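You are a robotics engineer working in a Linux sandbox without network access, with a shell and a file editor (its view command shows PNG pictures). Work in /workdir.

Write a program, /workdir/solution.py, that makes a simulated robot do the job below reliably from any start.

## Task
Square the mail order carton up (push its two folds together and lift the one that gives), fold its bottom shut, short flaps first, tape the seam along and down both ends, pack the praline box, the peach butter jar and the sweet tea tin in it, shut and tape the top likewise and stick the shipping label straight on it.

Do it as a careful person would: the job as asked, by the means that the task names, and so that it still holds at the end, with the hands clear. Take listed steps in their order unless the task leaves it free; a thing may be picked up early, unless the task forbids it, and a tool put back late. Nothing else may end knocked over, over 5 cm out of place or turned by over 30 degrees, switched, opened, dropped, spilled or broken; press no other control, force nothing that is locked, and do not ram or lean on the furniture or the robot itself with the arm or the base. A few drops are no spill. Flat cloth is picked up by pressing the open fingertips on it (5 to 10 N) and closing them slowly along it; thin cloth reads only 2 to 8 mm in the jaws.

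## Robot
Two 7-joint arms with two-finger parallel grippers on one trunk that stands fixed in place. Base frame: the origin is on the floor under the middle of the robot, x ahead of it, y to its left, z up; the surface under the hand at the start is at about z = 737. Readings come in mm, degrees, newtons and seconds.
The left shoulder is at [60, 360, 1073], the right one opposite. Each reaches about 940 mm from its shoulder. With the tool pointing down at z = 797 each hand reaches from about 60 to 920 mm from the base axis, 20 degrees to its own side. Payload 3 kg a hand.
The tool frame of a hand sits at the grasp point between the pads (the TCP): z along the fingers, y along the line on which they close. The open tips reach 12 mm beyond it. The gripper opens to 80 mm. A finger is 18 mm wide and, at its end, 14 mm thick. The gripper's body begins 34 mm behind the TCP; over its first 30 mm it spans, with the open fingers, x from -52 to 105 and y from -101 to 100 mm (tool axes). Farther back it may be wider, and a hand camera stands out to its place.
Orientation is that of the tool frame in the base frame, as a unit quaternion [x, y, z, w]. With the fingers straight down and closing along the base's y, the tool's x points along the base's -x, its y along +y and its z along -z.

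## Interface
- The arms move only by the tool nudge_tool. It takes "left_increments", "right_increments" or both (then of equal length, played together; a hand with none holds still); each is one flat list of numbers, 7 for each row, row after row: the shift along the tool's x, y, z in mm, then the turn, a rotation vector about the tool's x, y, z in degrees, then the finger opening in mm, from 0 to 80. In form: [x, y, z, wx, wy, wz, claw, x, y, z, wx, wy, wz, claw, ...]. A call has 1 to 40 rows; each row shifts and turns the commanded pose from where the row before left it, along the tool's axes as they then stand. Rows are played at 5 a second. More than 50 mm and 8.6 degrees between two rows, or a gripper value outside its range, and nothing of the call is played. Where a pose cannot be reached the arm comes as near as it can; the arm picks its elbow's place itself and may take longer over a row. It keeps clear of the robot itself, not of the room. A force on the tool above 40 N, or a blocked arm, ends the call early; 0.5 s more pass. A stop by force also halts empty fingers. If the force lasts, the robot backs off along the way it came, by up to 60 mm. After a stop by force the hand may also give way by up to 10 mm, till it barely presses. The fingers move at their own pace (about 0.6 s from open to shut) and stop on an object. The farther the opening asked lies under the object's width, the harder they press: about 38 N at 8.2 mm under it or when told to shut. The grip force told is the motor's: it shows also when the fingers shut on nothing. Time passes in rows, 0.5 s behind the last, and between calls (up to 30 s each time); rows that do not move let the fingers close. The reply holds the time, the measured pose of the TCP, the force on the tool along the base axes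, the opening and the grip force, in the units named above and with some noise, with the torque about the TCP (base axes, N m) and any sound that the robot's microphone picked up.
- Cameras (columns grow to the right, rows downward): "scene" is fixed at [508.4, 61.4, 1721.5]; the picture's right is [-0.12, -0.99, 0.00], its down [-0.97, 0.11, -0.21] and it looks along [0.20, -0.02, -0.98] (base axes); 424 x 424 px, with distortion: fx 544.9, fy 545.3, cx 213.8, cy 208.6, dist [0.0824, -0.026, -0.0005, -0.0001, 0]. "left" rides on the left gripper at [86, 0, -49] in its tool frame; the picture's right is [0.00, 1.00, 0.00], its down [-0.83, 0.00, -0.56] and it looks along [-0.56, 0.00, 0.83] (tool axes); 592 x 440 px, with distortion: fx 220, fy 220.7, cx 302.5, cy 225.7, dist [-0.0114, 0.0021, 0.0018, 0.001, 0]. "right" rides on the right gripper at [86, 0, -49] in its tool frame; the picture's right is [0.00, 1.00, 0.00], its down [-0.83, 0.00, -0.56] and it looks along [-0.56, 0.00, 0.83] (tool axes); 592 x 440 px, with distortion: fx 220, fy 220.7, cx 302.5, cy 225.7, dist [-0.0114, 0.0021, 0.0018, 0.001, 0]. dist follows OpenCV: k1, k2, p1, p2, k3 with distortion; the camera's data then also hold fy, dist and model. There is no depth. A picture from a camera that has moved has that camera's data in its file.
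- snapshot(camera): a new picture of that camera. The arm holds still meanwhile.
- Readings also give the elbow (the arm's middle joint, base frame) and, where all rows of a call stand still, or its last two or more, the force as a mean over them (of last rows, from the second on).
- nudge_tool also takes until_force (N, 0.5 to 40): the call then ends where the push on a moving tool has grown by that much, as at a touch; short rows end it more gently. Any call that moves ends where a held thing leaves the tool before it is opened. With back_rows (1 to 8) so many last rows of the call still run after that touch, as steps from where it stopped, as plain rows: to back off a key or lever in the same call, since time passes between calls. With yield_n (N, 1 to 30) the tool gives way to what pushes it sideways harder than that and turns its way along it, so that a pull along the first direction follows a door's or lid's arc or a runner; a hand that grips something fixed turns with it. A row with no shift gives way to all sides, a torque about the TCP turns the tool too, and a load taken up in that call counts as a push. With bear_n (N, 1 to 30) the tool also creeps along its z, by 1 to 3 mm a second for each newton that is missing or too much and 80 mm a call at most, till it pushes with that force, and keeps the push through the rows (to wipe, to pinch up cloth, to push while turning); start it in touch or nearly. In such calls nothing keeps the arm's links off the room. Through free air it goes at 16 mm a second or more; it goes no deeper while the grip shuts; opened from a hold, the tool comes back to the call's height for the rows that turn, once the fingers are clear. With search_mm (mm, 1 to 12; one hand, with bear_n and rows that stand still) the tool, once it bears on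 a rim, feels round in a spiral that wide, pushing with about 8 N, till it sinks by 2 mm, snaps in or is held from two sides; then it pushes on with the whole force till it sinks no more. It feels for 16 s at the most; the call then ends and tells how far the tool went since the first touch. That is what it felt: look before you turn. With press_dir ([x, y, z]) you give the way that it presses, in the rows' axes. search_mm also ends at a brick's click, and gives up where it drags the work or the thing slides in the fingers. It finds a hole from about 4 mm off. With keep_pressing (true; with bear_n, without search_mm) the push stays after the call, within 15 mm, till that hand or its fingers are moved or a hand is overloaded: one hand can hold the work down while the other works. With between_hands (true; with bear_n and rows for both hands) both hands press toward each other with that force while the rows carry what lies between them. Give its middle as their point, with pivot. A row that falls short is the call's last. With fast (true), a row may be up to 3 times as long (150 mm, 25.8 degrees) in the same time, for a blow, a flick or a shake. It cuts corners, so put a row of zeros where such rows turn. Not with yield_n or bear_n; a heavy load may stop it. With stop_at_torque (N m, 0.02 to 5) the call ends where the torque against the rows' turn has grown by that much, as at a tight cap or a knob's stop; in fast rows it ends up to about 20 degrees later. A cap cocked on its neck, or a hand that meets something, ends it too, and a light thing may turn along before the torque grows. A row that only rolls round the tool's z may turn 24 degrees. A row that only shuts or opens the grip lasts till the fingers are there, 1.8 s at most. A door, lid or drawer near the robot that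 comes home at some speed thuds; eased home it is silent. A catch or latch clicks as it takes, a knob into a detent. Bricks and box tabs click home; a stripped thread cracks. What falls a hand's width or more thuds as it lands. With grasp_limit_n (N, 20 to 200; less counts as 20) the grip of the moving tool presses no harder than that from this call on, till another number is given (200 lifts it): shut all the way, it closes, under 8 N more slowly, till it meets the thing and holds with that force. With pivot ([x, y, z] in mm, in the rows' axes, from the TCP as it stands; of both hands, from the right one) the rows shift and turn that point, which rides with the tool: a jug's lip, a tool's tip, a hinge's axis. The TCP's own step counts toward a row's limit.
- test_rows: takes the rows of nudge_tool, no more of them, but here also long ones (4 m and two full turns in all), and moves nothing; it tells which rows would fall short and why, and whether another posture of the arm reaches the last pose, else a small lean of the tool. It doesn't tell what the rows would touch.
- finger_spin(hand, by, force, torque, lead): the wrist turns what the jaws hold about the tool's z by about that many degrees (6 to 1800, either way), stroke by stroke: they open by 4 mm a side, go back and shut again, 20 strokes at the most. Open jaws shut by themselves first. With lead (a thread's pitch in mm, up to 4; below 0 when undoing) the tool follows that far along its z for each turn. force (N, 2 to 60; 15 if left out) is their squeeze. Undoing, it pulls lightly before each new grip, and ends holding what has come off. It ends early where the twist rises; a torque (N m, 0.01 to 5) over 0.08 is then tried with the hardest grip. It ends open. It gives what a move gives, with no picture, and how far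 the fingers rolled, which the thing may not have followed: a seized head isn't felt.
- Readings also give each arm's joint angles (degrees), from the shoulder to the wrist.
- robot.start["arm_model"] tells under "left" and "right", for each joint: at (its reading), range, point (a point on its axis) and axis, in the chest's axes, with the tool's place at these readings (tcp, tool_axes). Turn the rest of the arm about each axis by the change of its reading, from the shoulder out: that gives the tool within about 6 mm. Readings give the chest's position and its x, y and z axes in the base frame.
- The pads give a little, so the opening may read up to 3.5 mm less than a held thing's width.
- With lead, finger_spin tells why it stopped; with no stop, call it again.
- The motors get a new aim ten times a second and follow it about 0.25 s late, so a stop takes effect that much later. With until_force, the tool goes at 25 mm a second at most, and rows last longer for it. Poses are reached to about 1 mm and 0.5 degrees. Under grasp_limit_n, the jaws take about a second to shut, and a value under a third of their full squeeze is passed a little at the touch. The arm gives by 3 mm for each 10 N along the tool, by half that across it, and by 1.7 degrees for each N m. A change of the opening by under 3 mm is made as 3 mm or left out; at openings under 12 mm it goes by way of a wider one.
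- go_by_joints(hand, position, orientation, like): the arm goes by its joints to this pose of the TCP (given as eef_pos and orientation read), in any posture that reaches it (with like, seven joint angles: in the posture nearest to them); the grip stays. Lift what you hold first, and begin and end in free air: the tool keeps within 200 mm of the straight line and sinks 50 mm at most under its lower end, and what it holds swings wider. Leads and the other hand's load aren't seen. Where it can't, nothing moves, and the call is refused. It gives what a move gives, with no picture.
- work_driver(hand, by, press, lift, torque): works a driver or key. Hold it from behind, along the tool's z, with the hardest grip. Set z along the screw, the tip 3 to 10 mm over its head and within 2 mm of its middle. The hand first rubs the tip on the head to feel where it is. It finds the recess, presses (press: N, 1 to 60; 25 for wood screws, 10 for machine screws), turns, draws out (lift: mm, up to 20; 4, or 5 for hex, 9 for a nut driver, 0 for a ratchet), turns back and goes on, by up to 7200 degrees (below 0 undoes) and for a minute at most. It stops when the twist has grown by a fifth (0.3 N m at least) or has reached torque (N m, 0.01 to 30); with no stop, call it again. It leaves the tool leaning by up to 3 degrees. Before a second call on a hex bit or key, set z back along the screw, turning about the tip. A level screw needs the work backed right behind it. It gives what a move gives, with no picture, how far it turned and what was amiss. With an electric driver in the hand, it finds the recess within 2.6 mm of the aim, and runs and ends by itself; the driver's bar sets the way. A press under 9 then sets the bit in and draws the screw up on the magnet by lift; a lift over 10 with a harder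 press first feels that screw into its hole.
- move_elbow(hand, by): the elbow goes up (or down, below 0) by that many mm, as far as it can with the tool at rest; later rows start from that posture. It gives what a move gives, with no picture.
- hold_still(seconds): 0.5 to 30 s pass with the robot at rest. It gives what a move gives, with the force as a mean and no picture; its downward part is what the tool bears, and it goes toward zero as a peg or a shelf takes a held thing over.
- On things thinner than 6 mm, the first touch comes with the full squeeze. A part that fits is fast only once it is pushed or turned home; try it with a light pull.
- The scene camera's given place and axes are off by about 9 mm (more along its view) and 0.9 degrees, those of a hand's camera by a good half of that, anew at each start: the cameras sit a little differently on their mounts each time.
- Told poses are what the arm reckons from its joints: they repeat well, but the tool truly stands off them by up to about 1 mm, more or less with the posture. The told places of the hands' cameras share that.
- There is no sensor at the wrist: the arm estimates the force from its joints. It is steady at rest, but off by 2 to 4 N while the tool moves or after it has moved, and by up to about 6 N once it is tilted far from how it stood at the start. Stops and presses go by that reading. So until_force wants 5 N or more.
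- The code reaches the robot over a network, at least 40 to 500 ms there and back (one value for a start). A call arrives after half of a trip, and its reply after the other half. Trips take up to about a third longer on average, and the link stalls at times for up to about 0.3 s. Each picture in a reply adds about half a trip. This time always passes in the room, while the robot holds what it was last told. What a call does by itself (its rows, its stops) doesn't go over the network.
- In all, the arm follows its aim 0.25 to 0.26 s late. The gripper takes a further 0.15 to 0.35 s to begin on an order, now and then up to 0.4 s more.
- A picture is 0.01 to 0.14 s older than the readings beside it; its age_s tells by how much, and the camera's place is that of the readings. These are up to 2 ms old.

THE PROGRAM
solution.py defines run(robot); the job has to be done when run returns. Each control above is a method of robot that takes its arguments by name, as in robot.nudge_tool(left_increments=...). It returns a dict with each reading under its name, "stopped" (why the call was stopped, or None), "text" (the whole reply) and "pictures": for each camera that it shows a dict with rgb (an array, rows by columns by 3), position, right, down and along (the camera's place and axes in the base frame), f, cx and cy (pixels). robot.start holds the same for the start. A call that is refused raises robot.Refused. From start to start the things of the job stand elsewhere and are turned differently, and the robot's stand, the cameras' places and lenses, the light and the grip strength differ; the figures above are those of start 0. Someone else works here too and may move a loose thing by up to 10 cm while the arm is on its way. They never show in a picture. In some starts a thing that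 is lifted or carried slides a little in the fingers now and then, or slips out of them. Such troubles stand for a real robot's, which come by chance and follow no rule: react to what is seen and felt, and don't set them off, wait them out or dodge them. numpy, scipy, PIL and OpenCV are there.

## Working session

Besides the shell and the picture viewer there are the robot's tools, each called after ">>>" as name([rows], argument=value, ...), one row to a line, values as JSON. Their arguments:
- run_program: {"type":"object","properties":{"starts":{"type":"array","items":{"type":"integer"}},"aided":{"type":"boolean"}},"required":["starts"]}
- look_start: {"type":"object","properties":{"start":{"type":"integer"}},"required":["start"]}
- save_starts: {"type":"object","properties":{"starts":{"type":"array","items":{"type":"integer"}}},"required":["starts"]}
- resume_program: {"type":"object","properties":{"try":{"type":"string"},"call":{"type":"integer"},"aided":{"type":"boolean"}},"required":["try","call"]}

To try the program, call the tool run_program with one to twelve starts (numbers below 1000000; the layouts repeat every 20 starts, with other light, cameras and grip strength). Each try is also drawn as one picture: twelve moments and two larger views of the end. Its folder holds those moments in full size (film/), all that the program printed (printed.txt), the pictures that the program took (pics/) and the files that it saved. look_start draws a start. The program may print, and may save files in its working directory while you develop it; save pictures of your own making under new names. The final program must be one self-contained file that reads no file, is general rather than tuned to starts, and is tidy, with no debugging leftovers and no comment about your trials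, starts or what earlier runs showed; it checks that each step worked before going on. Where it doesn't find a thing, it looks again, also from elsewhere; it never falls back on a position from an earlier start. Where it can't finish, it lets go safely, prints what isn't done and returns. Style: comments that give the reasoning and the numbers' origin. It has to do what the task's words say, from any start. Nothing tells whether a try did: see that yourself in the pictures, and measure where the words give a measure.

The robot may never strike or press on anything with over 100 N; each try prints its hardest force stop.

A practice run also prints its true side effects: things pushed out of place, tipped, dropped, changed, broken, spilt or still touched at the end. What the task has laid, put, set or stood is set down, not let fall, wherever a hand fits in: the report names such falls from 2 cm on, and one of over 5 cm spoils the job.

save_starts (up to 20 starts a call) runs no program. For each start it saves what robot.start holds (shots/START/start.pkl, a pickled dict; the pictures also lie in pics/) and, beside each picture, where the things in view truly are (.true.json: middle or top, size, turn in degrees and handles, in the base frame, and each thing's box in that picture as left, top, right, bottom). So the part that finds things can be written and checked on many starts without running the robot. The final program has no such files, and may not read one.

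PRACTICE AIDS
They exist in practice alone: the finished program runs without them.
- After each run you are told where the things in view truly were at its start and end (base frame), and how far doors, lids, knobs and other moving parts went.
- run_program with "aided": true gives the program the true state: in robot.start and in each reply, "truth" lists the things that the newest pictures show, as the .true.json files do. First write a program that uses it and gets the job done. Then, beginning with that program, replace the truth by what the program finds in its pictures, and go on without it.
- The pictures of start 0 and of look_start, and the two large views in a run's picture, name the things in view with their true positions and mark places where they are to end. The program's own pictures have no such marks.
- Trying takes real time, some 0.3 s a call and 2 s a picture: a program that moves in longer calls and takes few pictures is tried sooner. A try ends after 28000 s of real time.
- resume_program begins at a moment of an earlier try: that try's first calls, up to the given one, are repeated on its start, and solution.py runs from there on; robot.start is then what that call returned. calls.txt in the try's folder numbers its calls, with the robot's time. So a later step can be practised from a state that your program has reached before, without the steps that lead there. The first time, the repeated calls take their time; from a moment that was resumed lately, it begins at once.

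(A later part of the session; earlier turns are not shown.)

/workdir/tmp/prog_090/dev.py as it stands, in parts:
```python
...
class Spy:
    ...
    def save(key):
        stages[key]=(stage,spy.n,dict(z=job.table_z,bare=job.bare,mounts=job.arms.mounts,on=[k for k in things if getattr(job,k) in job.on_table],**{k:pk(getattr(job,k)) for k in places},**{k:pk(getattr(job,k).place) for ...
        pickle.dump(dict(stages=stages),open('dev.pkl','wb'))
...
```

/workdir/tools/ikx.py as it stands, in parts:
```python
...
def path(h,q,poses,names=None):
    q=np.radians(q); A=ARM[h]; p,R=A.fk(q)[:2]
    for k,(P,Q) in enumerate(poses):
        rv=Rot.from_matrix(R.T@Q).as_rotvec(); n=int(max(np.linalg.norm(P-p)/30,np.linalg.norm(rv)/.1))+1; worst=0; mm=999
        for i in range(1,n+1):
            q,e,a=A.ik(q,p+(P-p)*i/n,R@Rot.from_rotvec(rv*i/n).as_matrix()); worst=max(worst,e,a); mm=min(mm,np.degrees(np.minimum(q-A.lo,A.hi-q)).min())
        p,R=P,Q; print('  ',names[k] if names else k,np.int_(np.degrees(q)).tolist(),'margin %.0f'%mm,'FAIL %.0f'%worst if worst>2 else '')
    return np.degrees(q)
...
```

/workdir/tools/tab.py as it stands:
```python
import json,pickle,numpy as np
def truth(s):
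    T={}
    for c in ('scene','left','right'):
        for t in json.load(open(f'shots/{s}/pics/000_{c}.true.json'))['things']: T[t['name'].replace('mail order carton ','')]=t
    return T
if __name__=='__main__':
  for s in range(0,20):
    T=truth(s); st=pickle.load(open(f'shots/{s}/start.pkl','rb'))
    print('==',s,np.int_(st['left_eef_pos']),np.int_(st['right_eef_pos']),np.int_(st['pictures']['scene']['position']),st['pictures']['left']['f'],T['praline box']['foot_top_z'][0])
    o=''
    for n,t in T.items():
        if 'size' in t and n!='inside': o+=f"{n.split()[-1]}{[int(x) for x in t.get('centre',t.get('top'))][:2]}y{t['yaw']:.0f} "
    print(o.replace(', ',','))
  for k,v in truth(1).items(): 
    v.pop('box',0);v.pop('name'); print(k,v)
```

View /workdir/runs/090_start222/film.png

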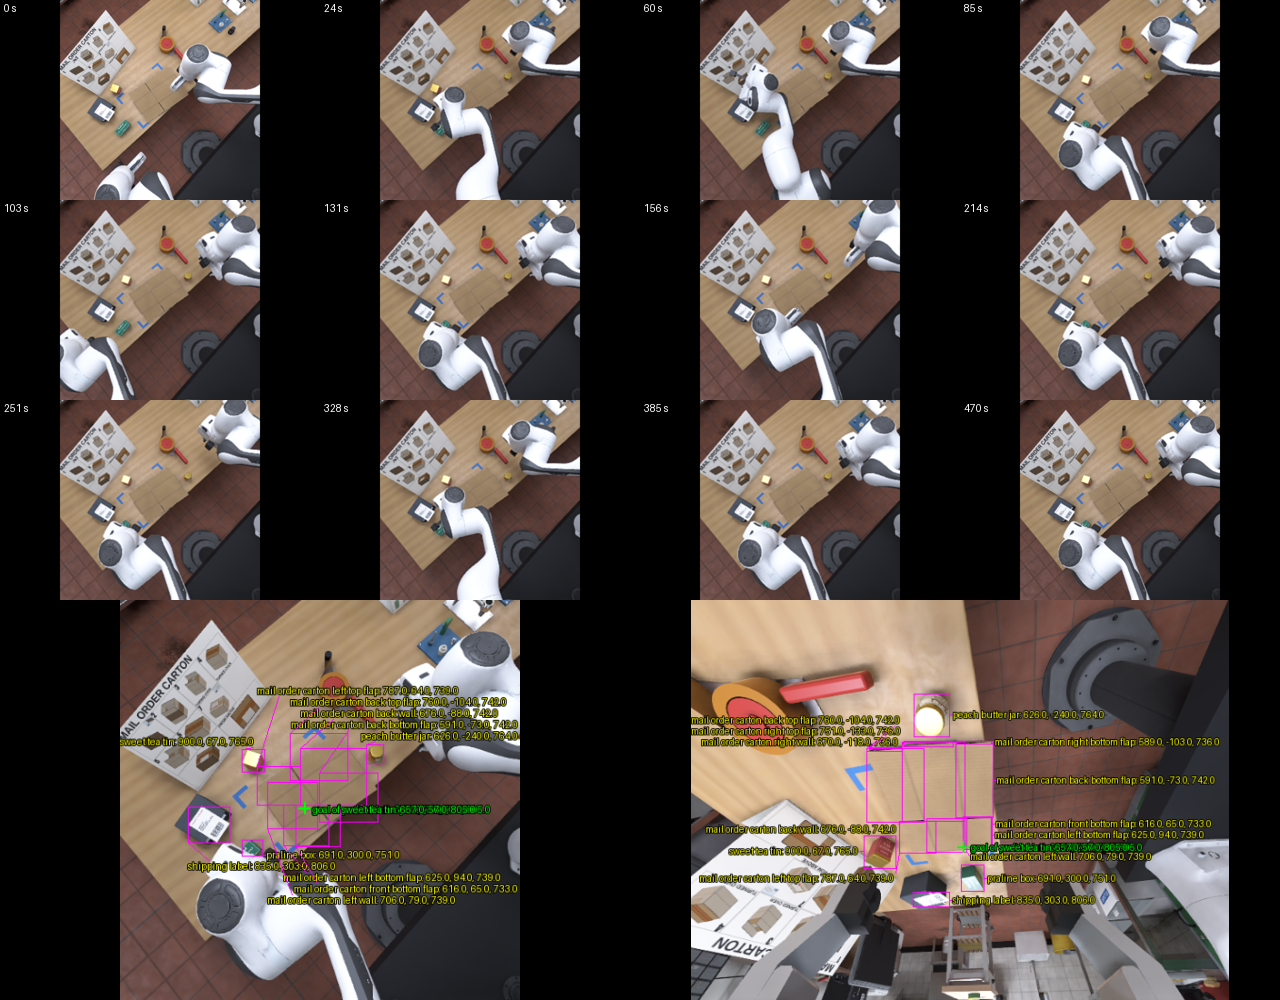

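```bash
cd /workdir && sed -n 1,90p runs/090_start222/calls.txt | cut -c1-150; ls runs/090_start222/pics | head -40; cat tools/mock2.py | head -150
```

```text
1 2.7 s nudge_tool
2 4.0 s hold_still
3 4.3 s snapshot
4 4.9 s snapshot
5 6.9 s nudge_tool
6 8.3 s hold_still
7 8.6 s snapshot
8 9.1 s snapshot
9 11.7 s nudge_tool
10 13.0 s hold_still
11 13.3 s snapshot
12 13.9 s snapshot
13 17.3 s nudge_tool
14 18.7 s hold_still
15 19.0 s snapshot
16 19.6 s snapshot
17 22.6 s nudge_tool
18 23.9 s hold_still
19 24.2 s snapshot
20 24.8 s snapshot
21 47.6 s test_rows
22 48.0 s test_rows
23 50.8 s nudge_tool
24 52.2 s nudge_tool
25 53.6 s hold_still
26 53.9 s snapshot
27 56.2 s nudge_tool
28 57.5 s hold_still
29 58.0 s snapshot
30 60.4 s nudge_tool
31 61.7 s hold_still
32 62.0 s snapshot
33 66.8 s nudge_tool
34 68.1 s hold_still
35 68.4 s snapshot
36 70.4 s nudge_tool
37 71.8 s hold_still
38 72.1 s snapshot
39 74.1 s nudge_tool
40 75.4 s hold_still
41 75.8 s snapshot
42 78.2 s nudge_tool
43 79.8 s nudge_tool
44 80.9 s nudge_tool
45 82.3 s nudge_tool
46 82.6 s test_rows
47 84.9 s nudge_tool
48 85.2 s test_rows
49 87.6 s nudge_tool
50 87.9 s test_rows
51 89.4 s nudge_tool
52 89.7 s test_rows
53 91.2 s nudge_tool
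54 93.6 s nudge_tool
55 94.9 s hold_still
56 95.2 s snapshot
57 97.3 s nudge_tool
58 98.7 s hold_still
59 99.0 s snapshot
60 101.0 s nudge_tool
61 102.3 s hold_still
62 102.7 s snapshot
63 105.2 s test_rows
64 108.4 s nudge_tool
65 108.8 s test_rows
66 110.2 s nudge_tool
67 110.5 s test_rows
68 112.0 s nudge_tool
69 112.3 s test_rows
70 113.8 s nudge_tool
71 116.3 s nudge_tool
72 117.7 s hold_still
73 118.0 s snapshot
74 120.0 s nudge_tool
75 121.4 s hold_still
76 121.7 s snapshot
77 123.7 s nudge_tool
78 125.0 s hold_still
79 125.3 s snapshot
80 127.5 s test_rows
81 128.9 s nudge_tool
82 129.2 s test_rows
83 131.4 s nudge_tool
84 131.8 s test_rows
85 133.2 s nudge_tool
86 133.6 s test_rows
87 135.0 s nudge_tool
88 137.5 s nudge_tool
89 138.8 s hold_still
90 139.1 s snapshot
000_left.json
000_left.png
000_right.json
000_right.png
000_scene.json
000_scene.png
003_left.json
003_left.png
004_right.json
004_right.png
008_left.json
008_left.png
009_right.json
009_right.png
013_left.json
013_left.png
014_right.json
014_right.png
018_left.json
018_left.png
019_right.json
019_right.png
023_left.json
023_left.png
024_right.json
024_right.png
032_left.json
032_left.png
035_left.json
035_left.png
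039_left.json
039_left.png
043_left.json
043_left.png
047_left.json
047_left.png
050_left.json
050_left.png
068_left.json
068_left.png
"""kinematic dry run of solution.py (dev build) with ideal perception: reach and collisions"""
import sys,os,pickle,glob,numpy as np,types
sys.path.insert(0,'/workdir/tools'); os.chdir('/workdir')
from mock import Mock,ARM,Rot
from tab import truth
EDGE={0:(557.8,-22,-4.1),1:(544.7,-145,-3.5),2:(575.4,230,-3.4),3:(577.4,-55,3.2),4:(524.7,-52,4.9),5:(529.8,-97,1),6:(519.7,-54,-5.4),7:(537.2,-27,6.9),8:(532.2,46,-3.7),9:(507.3,16,1.2)}
GUN={1:(739,-444,6),2:(851,-313,-7),4:(744,-413,9),6:(774,-472,-3),15:(800,-380,5)}
if os.path.exists('tmp/edges.pkl'): e,g=pickle.load(open('tmp/edges.pkl','rb')); EDGE.update(e); GUN.update(g)
def one(n):
    os.chdir('/workdir'); st=pickle.load(open(f'shots/{n%20}/start.pkl','rb')); T=truth(n%20); out=[]; seen=set()
    src=open('solution.py').read(); os.makedirs(f'tmp/m{n}',exist_ok=True); os.chdir(f'tmp/m{n}'); G={}; exec(compile(src,'/workdir/solution.py','exec'),G)
    import traceback
    def where(): return next((f'{x.name}:{x.lineno}' for x in traceback.extract_stack()[::-1] if hasattr(G['Job'],x.name)),'')
    def note(k,v):
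        if k not in seen: seen.add(k); out.append(f'{k} {v}')
    J=[]; TR={h:[] for h in [*ARM,'both']}
    class M(Mock):
        def nudge_tool(s,**k):
            rows={h:np.reshape(k.get(h+'_increments',[]),(-1,7)) for h in ARM}; job=J[0]
            for h in ARM:
                for i,r in enumerate(rows[h]):
                    assert np.linalg.norm(r[:3])<=50 and np.linalg.norm(r[3:6])<=8.6
                    p,R=s.cmd[h]; p=p+R@r[:3]; R=R@Rot.from_rotvec(np.radians(r[3:6])).as_matrix(); s.cmd[h]=(p,R); s.w[h]=r[6]
                    s.q[h],e,a=ARM[h].ik(s.q[h],p,R)
                    if e>2 or a>1: note(f'SHORT {where()} {h}',f'{e:.0f}mm {a:.0f}d q{np.int_(np.degrees(s.q[h])).tolist()}')
                    TR[h].append((where(),p,R,s.q[h]))
                    mg=np.degrees(np.minimum(s.q[h]-ARM[h].lo,ARM[h].hi-s.q[h]))
                    if mg.min()<float(os.environ.get('MG',0)): note(f'lim {where()} {h[0]}',f'q{mg.argmin()+1}')
                    if job.gun.place is not None and p[2]<job.table_z+190:
                        P=p+G['HAND_BODY']@R.T
                        if P[:,2].min()<job.table_z+80:
                            for t in job.on_table:
                                g=min(x.gap(P) for x in t.solids()) if not(t is job.gun and where()[:4] in('take','tape','put_')) else 9
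                                if g<0: note(f'HIT {where()} {h} {t.name}',f'{g:.0f}')
                            L=job.edge.local(P)
                            if ((L[:,0]>-2)&(L[:,2]<2)).any(): note(f'TABLE {where()} {h}','')
            N=max(map(len,rows.values())); TR['both']+=[(where(),*[TR[h][i-N][3] if len(rows[h]) else s.q[h] for h in ARM]) for i in range(N)]
            s.t+=max(map(len,rows.values()))*.2+.7
            return s.reply()
        def test_rows(s,**k):
            (key,rows),=k.items(); h=key.split('_')[0]; p,R=s.cmd[h]; q=s.q[h]
            for r in np.reshape(rows,(-1,7)):
                for f in np.linspace(0,1,8)[1:]: q,e,a=ARM[h].ik(q,p+R@r[:3]*f,R@Rot.from_rotvec(np.radians(r[3:6])*f).as_matrix())
                p=p+R@r[:3]; R=R@Rot.from_rotvec(np.radians(r[3:6])).as_matrix()
                if e>2 or a>1: return {h+' hand would fall short':1,'text':'short'}
            return {}
    def hook(G,job):
        J.append(job); Place=G['Place']; z=T['praline box']['foot_top_z'][0]
        P=lambda k,d=0:Place([*T[k]['centre'][:2],z],T[k]['yaw']+d)
        if n%20==0: T['mail order carton']=dict(centre=[734,2],yaw=-108)
        c=P('mail order carton',90); e=EDGE.get(n%20,(c.origin[0]-155,c.origin[1],0))
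        known={job.praline.shape:P('praline box'),job.tin.shape:P('sweet tea tin'),job.jar.shape:P('peach butter jar'),job.label.shape:P('shipping label',90),G['FLAT_CARTON']:c.shifted(0,-70),G['TABLE_EDGE']:Place([e[0],e[1],z],e[2]),
               job.gun.shape:P('red tape gun') if 'red tape gun' in T else Place([*GUN[n%20][:2],z],GUN[n%20][2])}
        if n>=20:
            rg=np.random.default_rng(n); A=Place([600,0,z],0); B=A.shifted(rg.uniform(-15,10),rg.uniform(-50,50),rg.uniform(-3,3))
            known={k:Place(B(*A.local(v.origin)),v.yaw+B.yaw) for k,v in known.items()}
        def find(s,*a,**k):
            for t in job.on_table:
                if t.shape is s and t.place is not None: return t.place,1
            return known[s],1
        G['Shape'].find=find; G['roller_offset']=lambda *a:(np.zeros(2),1); G['Shape'].lies_at=lambda *a:True; G['calibrate']=lambda *a:job.arms.mounts
        G['Carton'].fitted=G['Tube'].fitted=lambda s,*a:(s,1)
        def cf(s,*a):
            ys=[s.local(t[1])[1] for t in TR['left'] if 'make_way' in t[0] and t[1][2]<z+80]
            if ys and min(ys)<80: out.append(f'push {85-min(ys):.0f}'); s=G['Carton'](s.shifted(0,min(ys)-85),s.hinge,s.angles.values())
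            return s,1
        G['Carton'].fitted=cf
        G['Tube'].fitted=lambda s,*a:(G['Tube'](s,89) if s.angle>80 else s,1)
        class V:
            index=0
            def tint(s,c): return None
            def sample(s,m,p): return 1.0*(p[...,1]<c.origin[1]+430)*(p[...,1]>c.origin[1]-650)
        G['Arms'].picture=lambda s,h:V()
        lag=G['Arms'].lag; G['Arms'].lag=lambda s,h:np.array([0,7.*h,0]) if 'turn_over' in where() else lag(s,h); G['Carton'].contains=lambda s,p:'pack_good' in where(); G['Arms'].press=lambda s,h,p,d:s.move({h:p})
        grip=G['Arms'].grip
        def g(s,h,*a):
            grip(s,h,*a); s.held[h]=0; return True
        G['Arms'].grip=g
        sa=G['Job'].set_aside
        def f(s,good,*a):
            p=good.place; sa(s,good,*a); out.append(f'aside {good.name[-3:]} {np.int_(good.place.origin-p.origin)[:2].tolist()} {good.place.yaw-p.yaw:.0f}')
        G['Job'].set_aside=f
        if os.path.exists('/workdir/tools/mockextra.py'): exec(open('/workdir/tools/mockextra.py').read(),dict(G=G,job=job,np=np))
    G['MOCK']=hook; m=M(st); G['run'](m); job=J[0]
    pickle.dump(TR,open('trace.pkl','wb')); end=[l for l in open('log.txt') if l.startswith('==')][-1].strip()
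    out=[o for o in out if 'aside' not in o or os.environ.get('ASIDE')]; out=list({o.split(':')[0]:o for o in out[::-1]}.values())[::-1][:6]; return f"L{n} spot {np.int_(job.spot.origin[:2]).tolist() if job.spot else ''} t{m.t:.0f} {end.replace('== DONE','')} | "+'; '.join(out).replace(', ',',')
if __name__=='__main__':
    from multiprocessing import Pool
    for o in Pool(2).imap(one,[int(a) for a in sys.argv[1:]] or range(20)): print(o,flush=True)
```

```bash
cd /workdir && python -c "
from PIL import Image
n=['032','035','039','043','047','050']
im=Image.new('RGB',(592*3,880))
for i,k in enumerate(n): im.paste(Image.open(f'runs/090_start222/pics/{k}_left.png'),(592*(i%3),440*(i//3)))
im.save('tmp/a.png')"; python - <<'E'
import sys; sys.path.insert(0,'/workdir/tools')
from tab import truth
import numpy as np
for n in range(20):
    T=truth(n)
    print(n,{k[:7]:np.int_(T[k]['centre'][:2]).tolist() for k in ('praline box','sweet tea tin','peach butter jar','shipping label','mail order carton','red tape gun') if k in T})
E
sed -n 1,140p prog/35_things.py
```

```text
0 {'praline': [664, 274], 'sweet t': [669, 162], 'peach b': [596, -358], 'shippin': [783, 249], 'red tap': [757, -391]}
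1 {'praline': [729, 164], 'sweet t': [617, 191], 'peach b': [605, -369], 'shippin': [832, 143], 'mail or': [709, -55]}
2 {'praline': [691, 300], 'sweet t': [908, 158], 'peach b': [626, -241], 'shippin': [835, 303], 'mail or': [701, 49]}
3 {'praline': [730, 305], 'sweet t': [623, 329], 'peach b': [663, -269], 'shippin': [829, 266], 'mail or': [730, 55], 'red tap': [805, -328]}
4 {'praline': [616, 284], 'sweet t': [613, 180], 'peach b': [633, -285], 'shippin': [749, 266], 'mail or': [676, 11]}
5 {'praline': [711, 241], 'sweet t': [605, 257], 'peach b': [675, -259], 'shippin': [815, 241], 'mail or': [658, 35], 'red tap': [730, -347]}
6 {'praline': [727, 209], 'sweet t': [622, 118], 'peach b': [555, -423], 'shippin': [834, 131], 'mail or': [690, -88]}
7 {'praline': [666, 416], 'sweet t': [574, 354], 'peach b': [632, -191], 'shippin': [762, 354], 'mail or': [677, 137], 'red tap': [777, -240]}
8 {'praline': [689, 283], 'sweet t': [682, 153], 'peach b': [621, -304], 'shippin': [830, 188], 'mail or': [706, -15], 'red tap': [714, -440]}
9 {'praline': [661, 230], 'sweet t': [656, 125], 'peach b': [564, -373], 'shippin': [800, 130], 'mail or': [658, -44], 'red tap': [775, -469]}
10 {'praline': [744, 168], 'sweet t': [658, 138], 'peach b': [615, -374], 'shippin': [845, 151], 'mail or': [674, -92], 'red tap': [699, -491]}
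11 {'praline': [756, 266], 'sweet t': [643, 231], 'peach b': [665, -250], 'shippin': [870, 201], 'mail or': [681, 27], 'red tap': [760, -376]}
12 {'praline': [690, 268], 'sweet t': [652, 171], 'peach b': [651, -360], 'shippin': [812, 176], 'mail or': [716, -35], 'red tap': [794, -417]}
13 {'praline': [707, 234], 'sweet t': [666, 349], 'peach b': [619, -255], 'shippin': [849, 255], 'mail or': [726, 58], 'red tap': [753, -331]}
14 {'praline': [714, 126], 'sweet t': [607, 182], 'peach b': [614, -316], 'shippin': [858, 198], 'mail or': [703, -62], 'red tap': [703, -464]}
15 {'praline': [756, 223], 'sweet t': [747, 339], 'peach b': [736, -243], 'shippin': [847, 235], 'mail or': [741, 34]}
16 {'praline': [720, 155], 'sweet t': [720, 43], 'peach b': [678, -417], 'shippin': [912, 72], 'mail or': [703, -126], 'red tap': [734, -556]}
17 {'praline': [693, 197], 'sweet t': [593, 98], 'peach b': [627, -370], 'shippin': [837, 99], 'mail or': [698, -83], 'red tap': [718, -502]}
18 {'praline': [696, 199], 'sweet t': [866, 63], 'peach b': [605, -316], 'shippin': [833, 190], 'mail or': [724, -71], 'red tap': [710, -413]}
19 {'praline': [634, 291], 'sweet t': [651, 165], 'peach b': [717, -314], 'shippin': [827, 168], 'mail or': [694, -4], 'red tap': [801, -440]}


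# ======================================================================================
# The things of the job (sizes as measured in calibrated pictures)
# ======================================================================================

def patch(x0, x1, y0, y1, z):
    return table_grid(steps(x0, x1, 5), steps(y0, y1, 5), z).reshape(-1, 3)


def standing(length, width, height):
    return block((-length / 2, length / 2), (-width / 2, width / 2), (0, height))


class Thing:
    """Something on the table: how it looks, the room it takes, what the fingers read when they
    hold it, and where it was last seen."""

    def __init__(self, name, shape, bodies, width, least_support):
        self.name, self.shape, self.bodies = name, shape, bodies
        self.width, self.least_support = width, least_support
        self.size = 2 * bodies[0].half
        self.place = None

    def solids(self, place=None):
        place = place or self.place
        return [body.posed(place.origin, place.R) for body in self.bodies]

    def gap(self, solids, place=None):
        """How far it is from the nearest of the solids, where it is or at another place."""
        return clearance(self.solids(place)[0].skin(), solids)


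def praline_box(width=50, height=40):
    body = standing(95, width, height)
    shape = Shape([rectangle(-47.5, 47.5, -width / 2, width / 2, height)], np.arange(0, 180, 4.5),
                  [(green, patch(-40, 40, -18, 18, height - 5))], figure(body.edges(), [body]))
    return Thing("praline box", shape, [body], width=width - 3, least_support=0.35)


def tea_tin():
    can, lid = standing(47.2, 47.2, 58), block((-24.7, 24.7), (-24.7, 24.7), (58, 65))
    shape = Shape([rectangle(-24.7, 24.7, -24.7, 24.7, 65)], np.arange(0, 90, 4.5),
                  [(red, patch(-20, 20, -20, 20, 15)), (gold, patch(-20, 20, -20, 20, 65))],
                  figure(can.edges() + lid.edges(), [can, lid]))
    return Thing("sweet tea tin", shape, [standing(51, 51, 67)], width=47, least_support=0.3)


def butter_jar():
    shape = Shape([circle(0, 0, 65, 21.5)], [0], [(gold, patch(-14, 14, -14, 14, 65))])
    return Thing("peach butter jar", shape, [standing(50, 50, 66)], width=47, least_support=0.4)


def toppled_tin():
    """On its side, with the lid toward x."""
    can, lid = block((-32.5, 25.5), (-23.6, 23.6), (1, 48)), block((25.5, 32.5), (-24.7, 24.7), (0, 49.4))
    shape = Shape([rectangle(-32.5, 25.5, -23.6, 23.6, 48), rectangle(25.5, 32.5, -24.7, 24.7, 48)],
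                  np.arange(0, 360, 6), [(red, patch(-28, 20, -20, 20, 48)), (gold, patch(27, 31, -20, 20, 48))],
                  figure(can.edges() + lid.edges(), [can, lid]))
    return Thing("sweet tea tin", shape, [standing(67, 51, 51)], width=47, least_support=0.35)


def toppled_jar():
    """On its side, with the lid toward x. The rims are those of its foot, shoulder and lid."""
    rims = [[(x, y, 24 + z) for y, z, _ in circle(0, 0, 0, radius)]
            for x, radius in ((-31, 22), (10, 23), (22, 21.5), (32, 21.5))]
    whole = figure(rims + [[(-31, y, 24), (10, y, 24)] for y in (-24, 24)], [block((-31, 32), (-17, 17), (0, 41))])
    shape = Shape([rectangle(-32, 10, -24, 24, 24), rectangle(22, 32, -21.5, 21.5, 24)], np.arange(0, 360, 10),
                  [(gold, patch(24, 30, -16, 16, 38))], whole, sectors=12)
    return Thing("peach butter jar", shape, [standing(66, 50, 50)], width=45, least_support=0.28)


def tape_gun():
    """It lies on its side: x runs from the handle over the roll to the roller."""
    shape = Shape([circle(37.3, 9.1, 53.6, 53.8), circle(37.3, 9.1, 53.6, 37.5), circle(142.3, -50.8, 54.8, 11.8),
                   rectangle(-150, -24, -27, -7, 45)], np.arange(-90, 91, 2),
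                  [(red, patch(-145, -30, -24, -10, 40)), (red, patch(15, 60, -14, 32, 53))])
    bodies = [block((-17, 91), (-45, 63), (0, 58)), block((-153, -17), (-28, -6), (0, 47)),
              block((91, 155), (-63, -20), (0, 58))]       # roll, handle, nose
    return Thing("tape gun", shape, bodies, width=22, least_support=0.4)


class FallenGun(Thing):
    """The tape gun as it may lie after a fall: rolled about its handle, and pitched until the
    handle's end is on the table. It is sought by the upper face of its red handle."""

    def __init__(self, roll, pitch):
        handle, plate = block((-150, -24), (-27, -7), (11, 45)), block((-38, 90), (-35, 21), (0, 3))
        rims = [circle(x, y, z, radius) for z in (5, 54)
                for x, y, radius in ((37.3, 9.1, 53.8), (37.3, 9.1, 37.5), (142.3, -50.8, 11.8))]
        rims.append([(-38, -33, 0), (-38, 22, 0), (66, 21, 0), (145, -50, 0), (100, -46, 0), (-38, -33, 0)])
        whole = figure(handle.edges() + rims, [handle, plate, block((-1, 75), (-29, 47), (5, 54))])
        self.roll, self.R = roll, turn(heading(90), -pitch) @ turn(heading(0), roll)
        self.lift = -(whole.points @ self.R[2]).min() * UP
        upper = np.array(sorted(handle.edges(), key=lambda edge: -edge[:, 1:].sum(0) @ self.R[2, 1:])[:4])
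        upper = self.lift + upper @ self.R.T
        shape = Shape(upper, np.arange(0, 360, 3), [(red, upper.mean((0, 1)) + patch(-55, 55, -8, 8, 0))],
                      whole.posed(self.lift, self.R), sectors=4)
        super().__init__("tape gun", shape, [body.posed(self.lift, self.R) for body in (tape_gun().bodies[0], plate)],
                         width=34 if roll % 180 else 22, least_support=0.3)

    def handlings(self):
        """Pairs of a grasp and the way on which the gun is then laid down, in its place's frame.

        Held at the front of its handle, it is carried as it lies. Held loosely at the handle's
        end, it swings nose down (270 mm long), and is drawn back and down onto its nose: the
        other way up if it was upside down. If it stood on edge, it is then leant by 40 degrees,
        which is all that the palm allows, and settles on its plate."""
        def hand(point, pitch, lean, camera):
            R = turn(heading(0), lean) @ axes(slanting(heading(0), pitch), heading(camera))
            return Pose(np.array(point), R, 0)

        edgewise, flip = round(sin(self.roll)), 180 * (self.roll == 180)
        for x, lean, pitch, camera in itertools.product((-120, -35, -55) if self.roll else (-35, -120),
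                                                        (0, 12, -12), (15, 30, 0), (180, 0)):
            middle = self.lift + self.R @ [x, -17, 28]
            grasp = hand(middle, pitch, lean, camera).opened(self.width + 20)
            higher = max(0, 3 - hand_points(grasp)[:, 2].min())         # keeps the hand off the table
            way = [hand(middle, pitch, 0, camera).raised(higher)]
            if x == -120:
                y = -17 - 35 * edgewise
                way = [hand([x, y, 370], 15, 0, camera + flip), hand([x + 130, y, 370], 40, 0, camera + flip),
                       hand([x + 130, y, 272], 40, 0, camera + flip), hand([x - 30, y, 200], 30, 0, camera + flip),
                       hand([x - 10, y, 52 if edgewise else 28], 0, -40 * edgewise, camera + flip)]
            if higher < TIP:
                yield grasp.raised(higher), way


# On its plate, on its roller, on the open side of the roll, and on its back.
FALLEN_GUNS = FallenGun(0, 0), FallenGun(90, 7), FallenGun(180, 4), FallenGun(-90, 21.5)
ROLLER = np.array([142.3, -50.8, 29.0])     # the roller's axle in the middle of the tape, in the gun's frame


def roller_offset(view, middle, across):
    """How far the gun's roller (24 mm thick, 52 mm wide) shows aside of and above this point,
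    and the support of that fit. Its outline is its two rims and its lower side."""
    ray = unit(middle - view.position)
    below = unit(np.cross(across, ray))
    arc = [12 * (below * cos(a) - ray * sin(a)) for a in steps(5, 110, 7)]
    points, tangents, _ = figure([[p + 26 * across for p in arc[::-1]] + [p - 26 * across for p in arc]], spacing=3)
```

View /workdir/tmp/a.png

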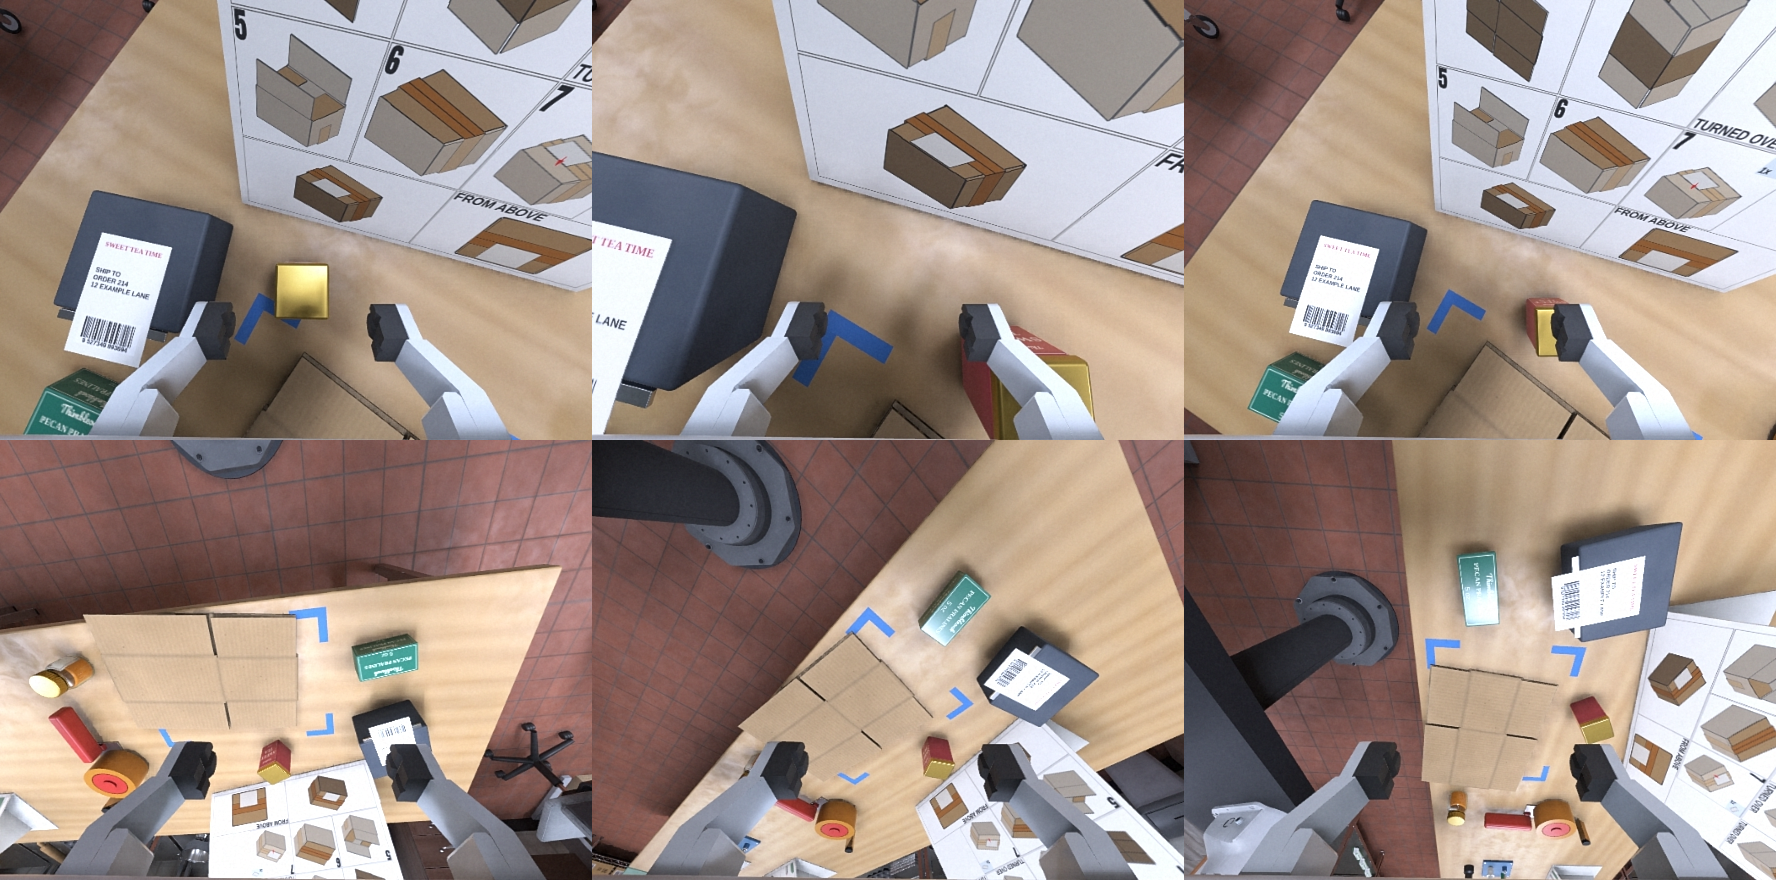

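```bash
cd /workdir && sed -n 800,895p prog/40_job.py; cat tools/mkstate.py; tail -45 runs/090_start227/calls.txt | tr '\n' ';' | cut -c1-1800; cat tools/ikx.py | head -60
```

```text
    def fold_long_top_flaps(self):
        """Each hand sweeps its long flap up and over; the goods' weight keeps the carton in place.
        The right hand holds both short flaps down until the left long flap lies on them."""
        box = self.box

        def long_flap(hand, angle):
            # Staggered by 110 mm and leaning outward, the hands miss each other over the seam.
            return box.flap(hand, -hand * 55).from_outside(angle, leaning(box, hand, 35))

        on_short_flaps = tip_at(box(-5, -25, box.hinge), leaning(box, RIGHT, 25), 80, 1)
        self.move({RIGHT: [on_short_flaps.raised(130), on_short_flaps.raised(75)], LEFT: self.parked(LEFT)})
        if box.angles[RIGHT] < 0:
            self.move({RIGHT: on_short_flaps.raised(-6)}, 8)
        for hand in BOTH:
            if hand == RIGHT:
                self.move({RIGHT: on_short_flaps.raised(70)}, 20)
            start = box.angles[hand] - 20       # the fingers come in under the spread flap
            outside = long_flap(hand, start).moved(hand * 35 * box.ey)
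            self.move({hand: [outside.raised(80), outside, long_flap(hand, start)]})
            self.move({hand: [long_flap(hand, a) for a in steps(start, 92, 6)] + [long_flap(hand, 90).raised(-6)]})
        self.arms.wait(6)
        self.move({hand: [long_flap(hand, a) for a in (75, 60, 45, 30)] + [long_flap(hand, 30).raised(80)]
                   for hand in BOTH})
        self.check_folded()

    # ---------------------------------------------------------------------------------
    # Taping
    # ---------------------------------------------------------------------------------

    def tape(self):
        if not self.tape_laid:          # a mishap on the gun's way back calls for no second strip
            self.retrieve_gun()
            self.hold_shut()
            self.take_gun()
            self.lay_tape()
            self.put_gun_back()
        self.check_tape()

    def hold_shut(self):
        """Press both long flaps down with the left hand, a finger on each, pitched back to leave
        room for the gun. It presses (18 N) near the middle, or the tape's pull would tip the carton.

        The fingers come down 10 mm outside the flaps' edges, for an edge sticks to a pad and
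        then drags the carton aside."""
        box = self.box
        holding = tip_at(box(-17, 0, box.top), axes(slanting(box.ex, 38), UP), None, -1)
        wide = np.clip(2 * (HALF_WIDTH + 10 - FLAP * sin(min(box.angles[LEFT], box.angles[RIGHT]))), 64, 80)
        halfway = Pose(box(-30, 30, box.top + 140), axes(box.R @ [0.4, -0.2, -1], box.ey), wide)
        self.move({LEFT: [halfway, holding.raised(75)]})
        self.move({LEFT: holding.raised(12)}, 6)
        holding = holding.moved(5 * box.ey)     # the right palm will pass close by the left camera
        self.move({LEFT: holding.raised(5).opened(52)}, 2)
        self.arms.press(LEFT, holding, 10)
        box = self.see_box(SHUT, holder=LEFT)
        if not -3 < box.local(holding.p)[1] < 15:
            raise Trouble("the fingers are not astride the seam")

    def take_gun(self):
        """Bring the gun over the carton, nose down. There the left camera shows whether its roller
        is where the grip puts it. A gun that has slid down in the fingers is put back and taken
        anew; up to 11 mm off, the 48 mm tape still has a good hold on both flaps."""
        box, holding = self.box, self.arms.aim[LEFT]
        way_in = [gun_at(box, 134, box.top + 60, 60).moved(-150 * box.ey), gun_at(box, 120, box.top + 50, 86)]
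        for leeway in range(7, 12):
            self.take(self.gun, lambda: (RIGHT, GUN_GRIP), HARDEST)
            self.gun_home, self.gun_astray = self.gun_home or self.gun.place, True
            self.move({RIGHT: self.arms.aim[RIGHT].raised(30), LEFT: holding}, 5)
            lifted = self.arms.aim[RIGHT].raised(60)
            self.move({RIGHT: [lifted, lifted._replace(p=box(20, -290, box.top + 110)), *way_in]}, 20, 6)
            self.move({RIGHT: gun_at(box, 84, box.top + 36, 92)}, 10)
            self.arms.wait(0.5)
            roller = box(84, 0, box.top + 36) + self.arms.lag(RIGHT)
            (aside, above), support = roller_offset(self.arms.picture(LEFT), roller, box.ey)
            if support > 0.35 and max(aside, -above) < leeway:
                return
            self.move({RIGHT: way_in[::-1]}, 20, 6)
            self.put_gun_back()
        raise Trouble("the tape gun does not sit right in the fingers")

    def put_gun_back(self):
        home = self.gun_home.pose(GUN_GRIP).opened(0)
        self.travel(RIGHT, home, 25)
        self.put_down(RIGHT, home)
        self.gun.place, self.gun_astray = self.gun_home, False
        self.move({RIGHT: self.over(home).opened(80)})

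    def retrieve_gun(self):
        """If the gun has slipped out of the hand, bring it back onto its plate and to its place,
        to within half of the 5 cm and 30 degrees that are allowed."""
        if not self.gun_astray:
            return
        home = self.gun_home
        for _ in range(4):
            self.gun.place = home.toward(self.spot, 0.3)        # it is somewhere along that way
            gun = self.seek(self.gun, FALLEN_GUNS)
            if gun.roll == 0 and gun.place.distance(home) < 25 and abs(wrap(gun.place.yaw - home.yaw)) < 15:
"""mkstate.py RUN STAGE CALL : make a dev.pkl for a run of the final build"""
exec(open('/workdir/tools/dv.py').read())
r=Final(sys.argv[1]); stage,call=map(int,sys.argv[2:4]); V=[r.view(i) for i in sorted(r.files)[:10]]
Arms.__init__=lambda s,r:None; j=Job(None); j.table_z=r.z; j.flat=FLAT_CARTON.find(V,r.z)[0]; j.edge=TABLE_EDGE.find(V,r.z)[0]
for t in j.on_table: j.locate(t,V)
j.map_table(V); j.clear_spot=lambda:0; j.make_room(); j.gun_home=j.gun.place if stage>=8 else None
if stage>5: j.box=Carton(j.spot,BOTTOM_UP if stage<10 else UPRIGHT,SPREAD if stage==12 else (87,87,50,50))
j.tube=Tube(j.spot,90) if stage>2 else None
pk=lambda p:None if p is None else (type(p).__name__,dict(vars(p)))
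things=('praline','jar','tin','gun','label'); places=('flat','edge','spot','tube','box','gun_home')
st=dict(z=r.z,bare=j.bare,mounts=r.mounts,on=sys.argv[4].split(',') if sys.argv[4:] else list(things) if stage<13 else ['gun','label'],**{k:pk(getattr(j,k)) for k in places},**{k:pk(getattr(j,k).place) for k in things})
pickle.dump(dict(stages={100+stage:(stage,call,st)}),open(r.dir+'/dev.pkl','wb'))
185 412.9 s hold_still;186 413.0 s snapshot;187 416.3 s nudge_tool;188 417.4 s nudge_tool;189 418.3 s nudge_tool;190 419.2 s nudge_tool;191 420.1 s nudge_tool;192 421.0 s nudge_tool;193 421.9 s nudge_tool;194 422.9 s nudge_tool;195 427.6 s nudge_tool;196 432.3 s nudge_tool;197 433.6 s nudge_tool;198 434.4 s nudge_tool;199 436.0 s nudge_tool;200 442.3 s nudge_tool;201 444.0 s nudge_tool;202 445.1 s nudge_tool;203 453.2 s nudge_tool;204 463.0 s nudge_tool;205 463.9 s nudge_tool;206 464.8 s nudge_tool;207 465.7 s nudge_tool;208 466.6 s nudge_tool;209 467.5 s nudge_tool;210 468.4 s nudge_tool;211 469.3 s nudge_tool;212 470.2 s nudge_tool;213 473.1 s nudge_tool;214 474.4 s nudge_tool;215 478.5 s nudge_tool;216 480.2 s nudge_tool;217 483.1 s nudge_tool;218 485.1 s nudge_tool;219 488.2 s nudge_tool;220 488.4 s test_rows;221 490.0 s nudge_tool;222 490.6 s test_rows;223 491.7 s nudge_tool;224 492.3 s test_rows;225 493.4 s nudge_tool;226 494.0 s test_rows;227 495.1 s nudge_tool;228 495.7 s test_rows;229 496.8 s nudge_tool;
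import sys; sys.path.insert(0,'/workdir/tools')
from mock import *
exec(open('/workdir/src/base0.py').read().split('LOG=')[0])
def path(h,q,poses,names=None):
    q=np.radians(q); A=ARM[h]; p,R=A.fk(q)[:2]
    for k,(P,Q) in enumerate(poses):
        rv=Rot.from_matrix(R.T@Q).as_rotvec(); n=int(max(np.linalg.norm(P-p)/30,np.linalg.norm(rv)/.1))+1; worst=0; mm=999
        for i in range(1,n+1):
            q,e,a=A.ik(q,p+(P-p)*i/n,R@Rot.from_rotvec(rv*i/n).as_matrix()); worst=max(worst,e,a); mm=min(mm,np.degrees(np.minimum(q-A.lo,A.hi-q)).min())
        p,R=P,Q; print('  ',names[k] if names else k,np.int_(np.degrees(q)).tolist(),'margin %.0f'%mm,'FAIL %.0f'%worst if worst>2 else '')
    return np.degrees(q)
Q0=[11,5,4,112,0,63,16]
ex,ey=np.eye(3)[:2]
```

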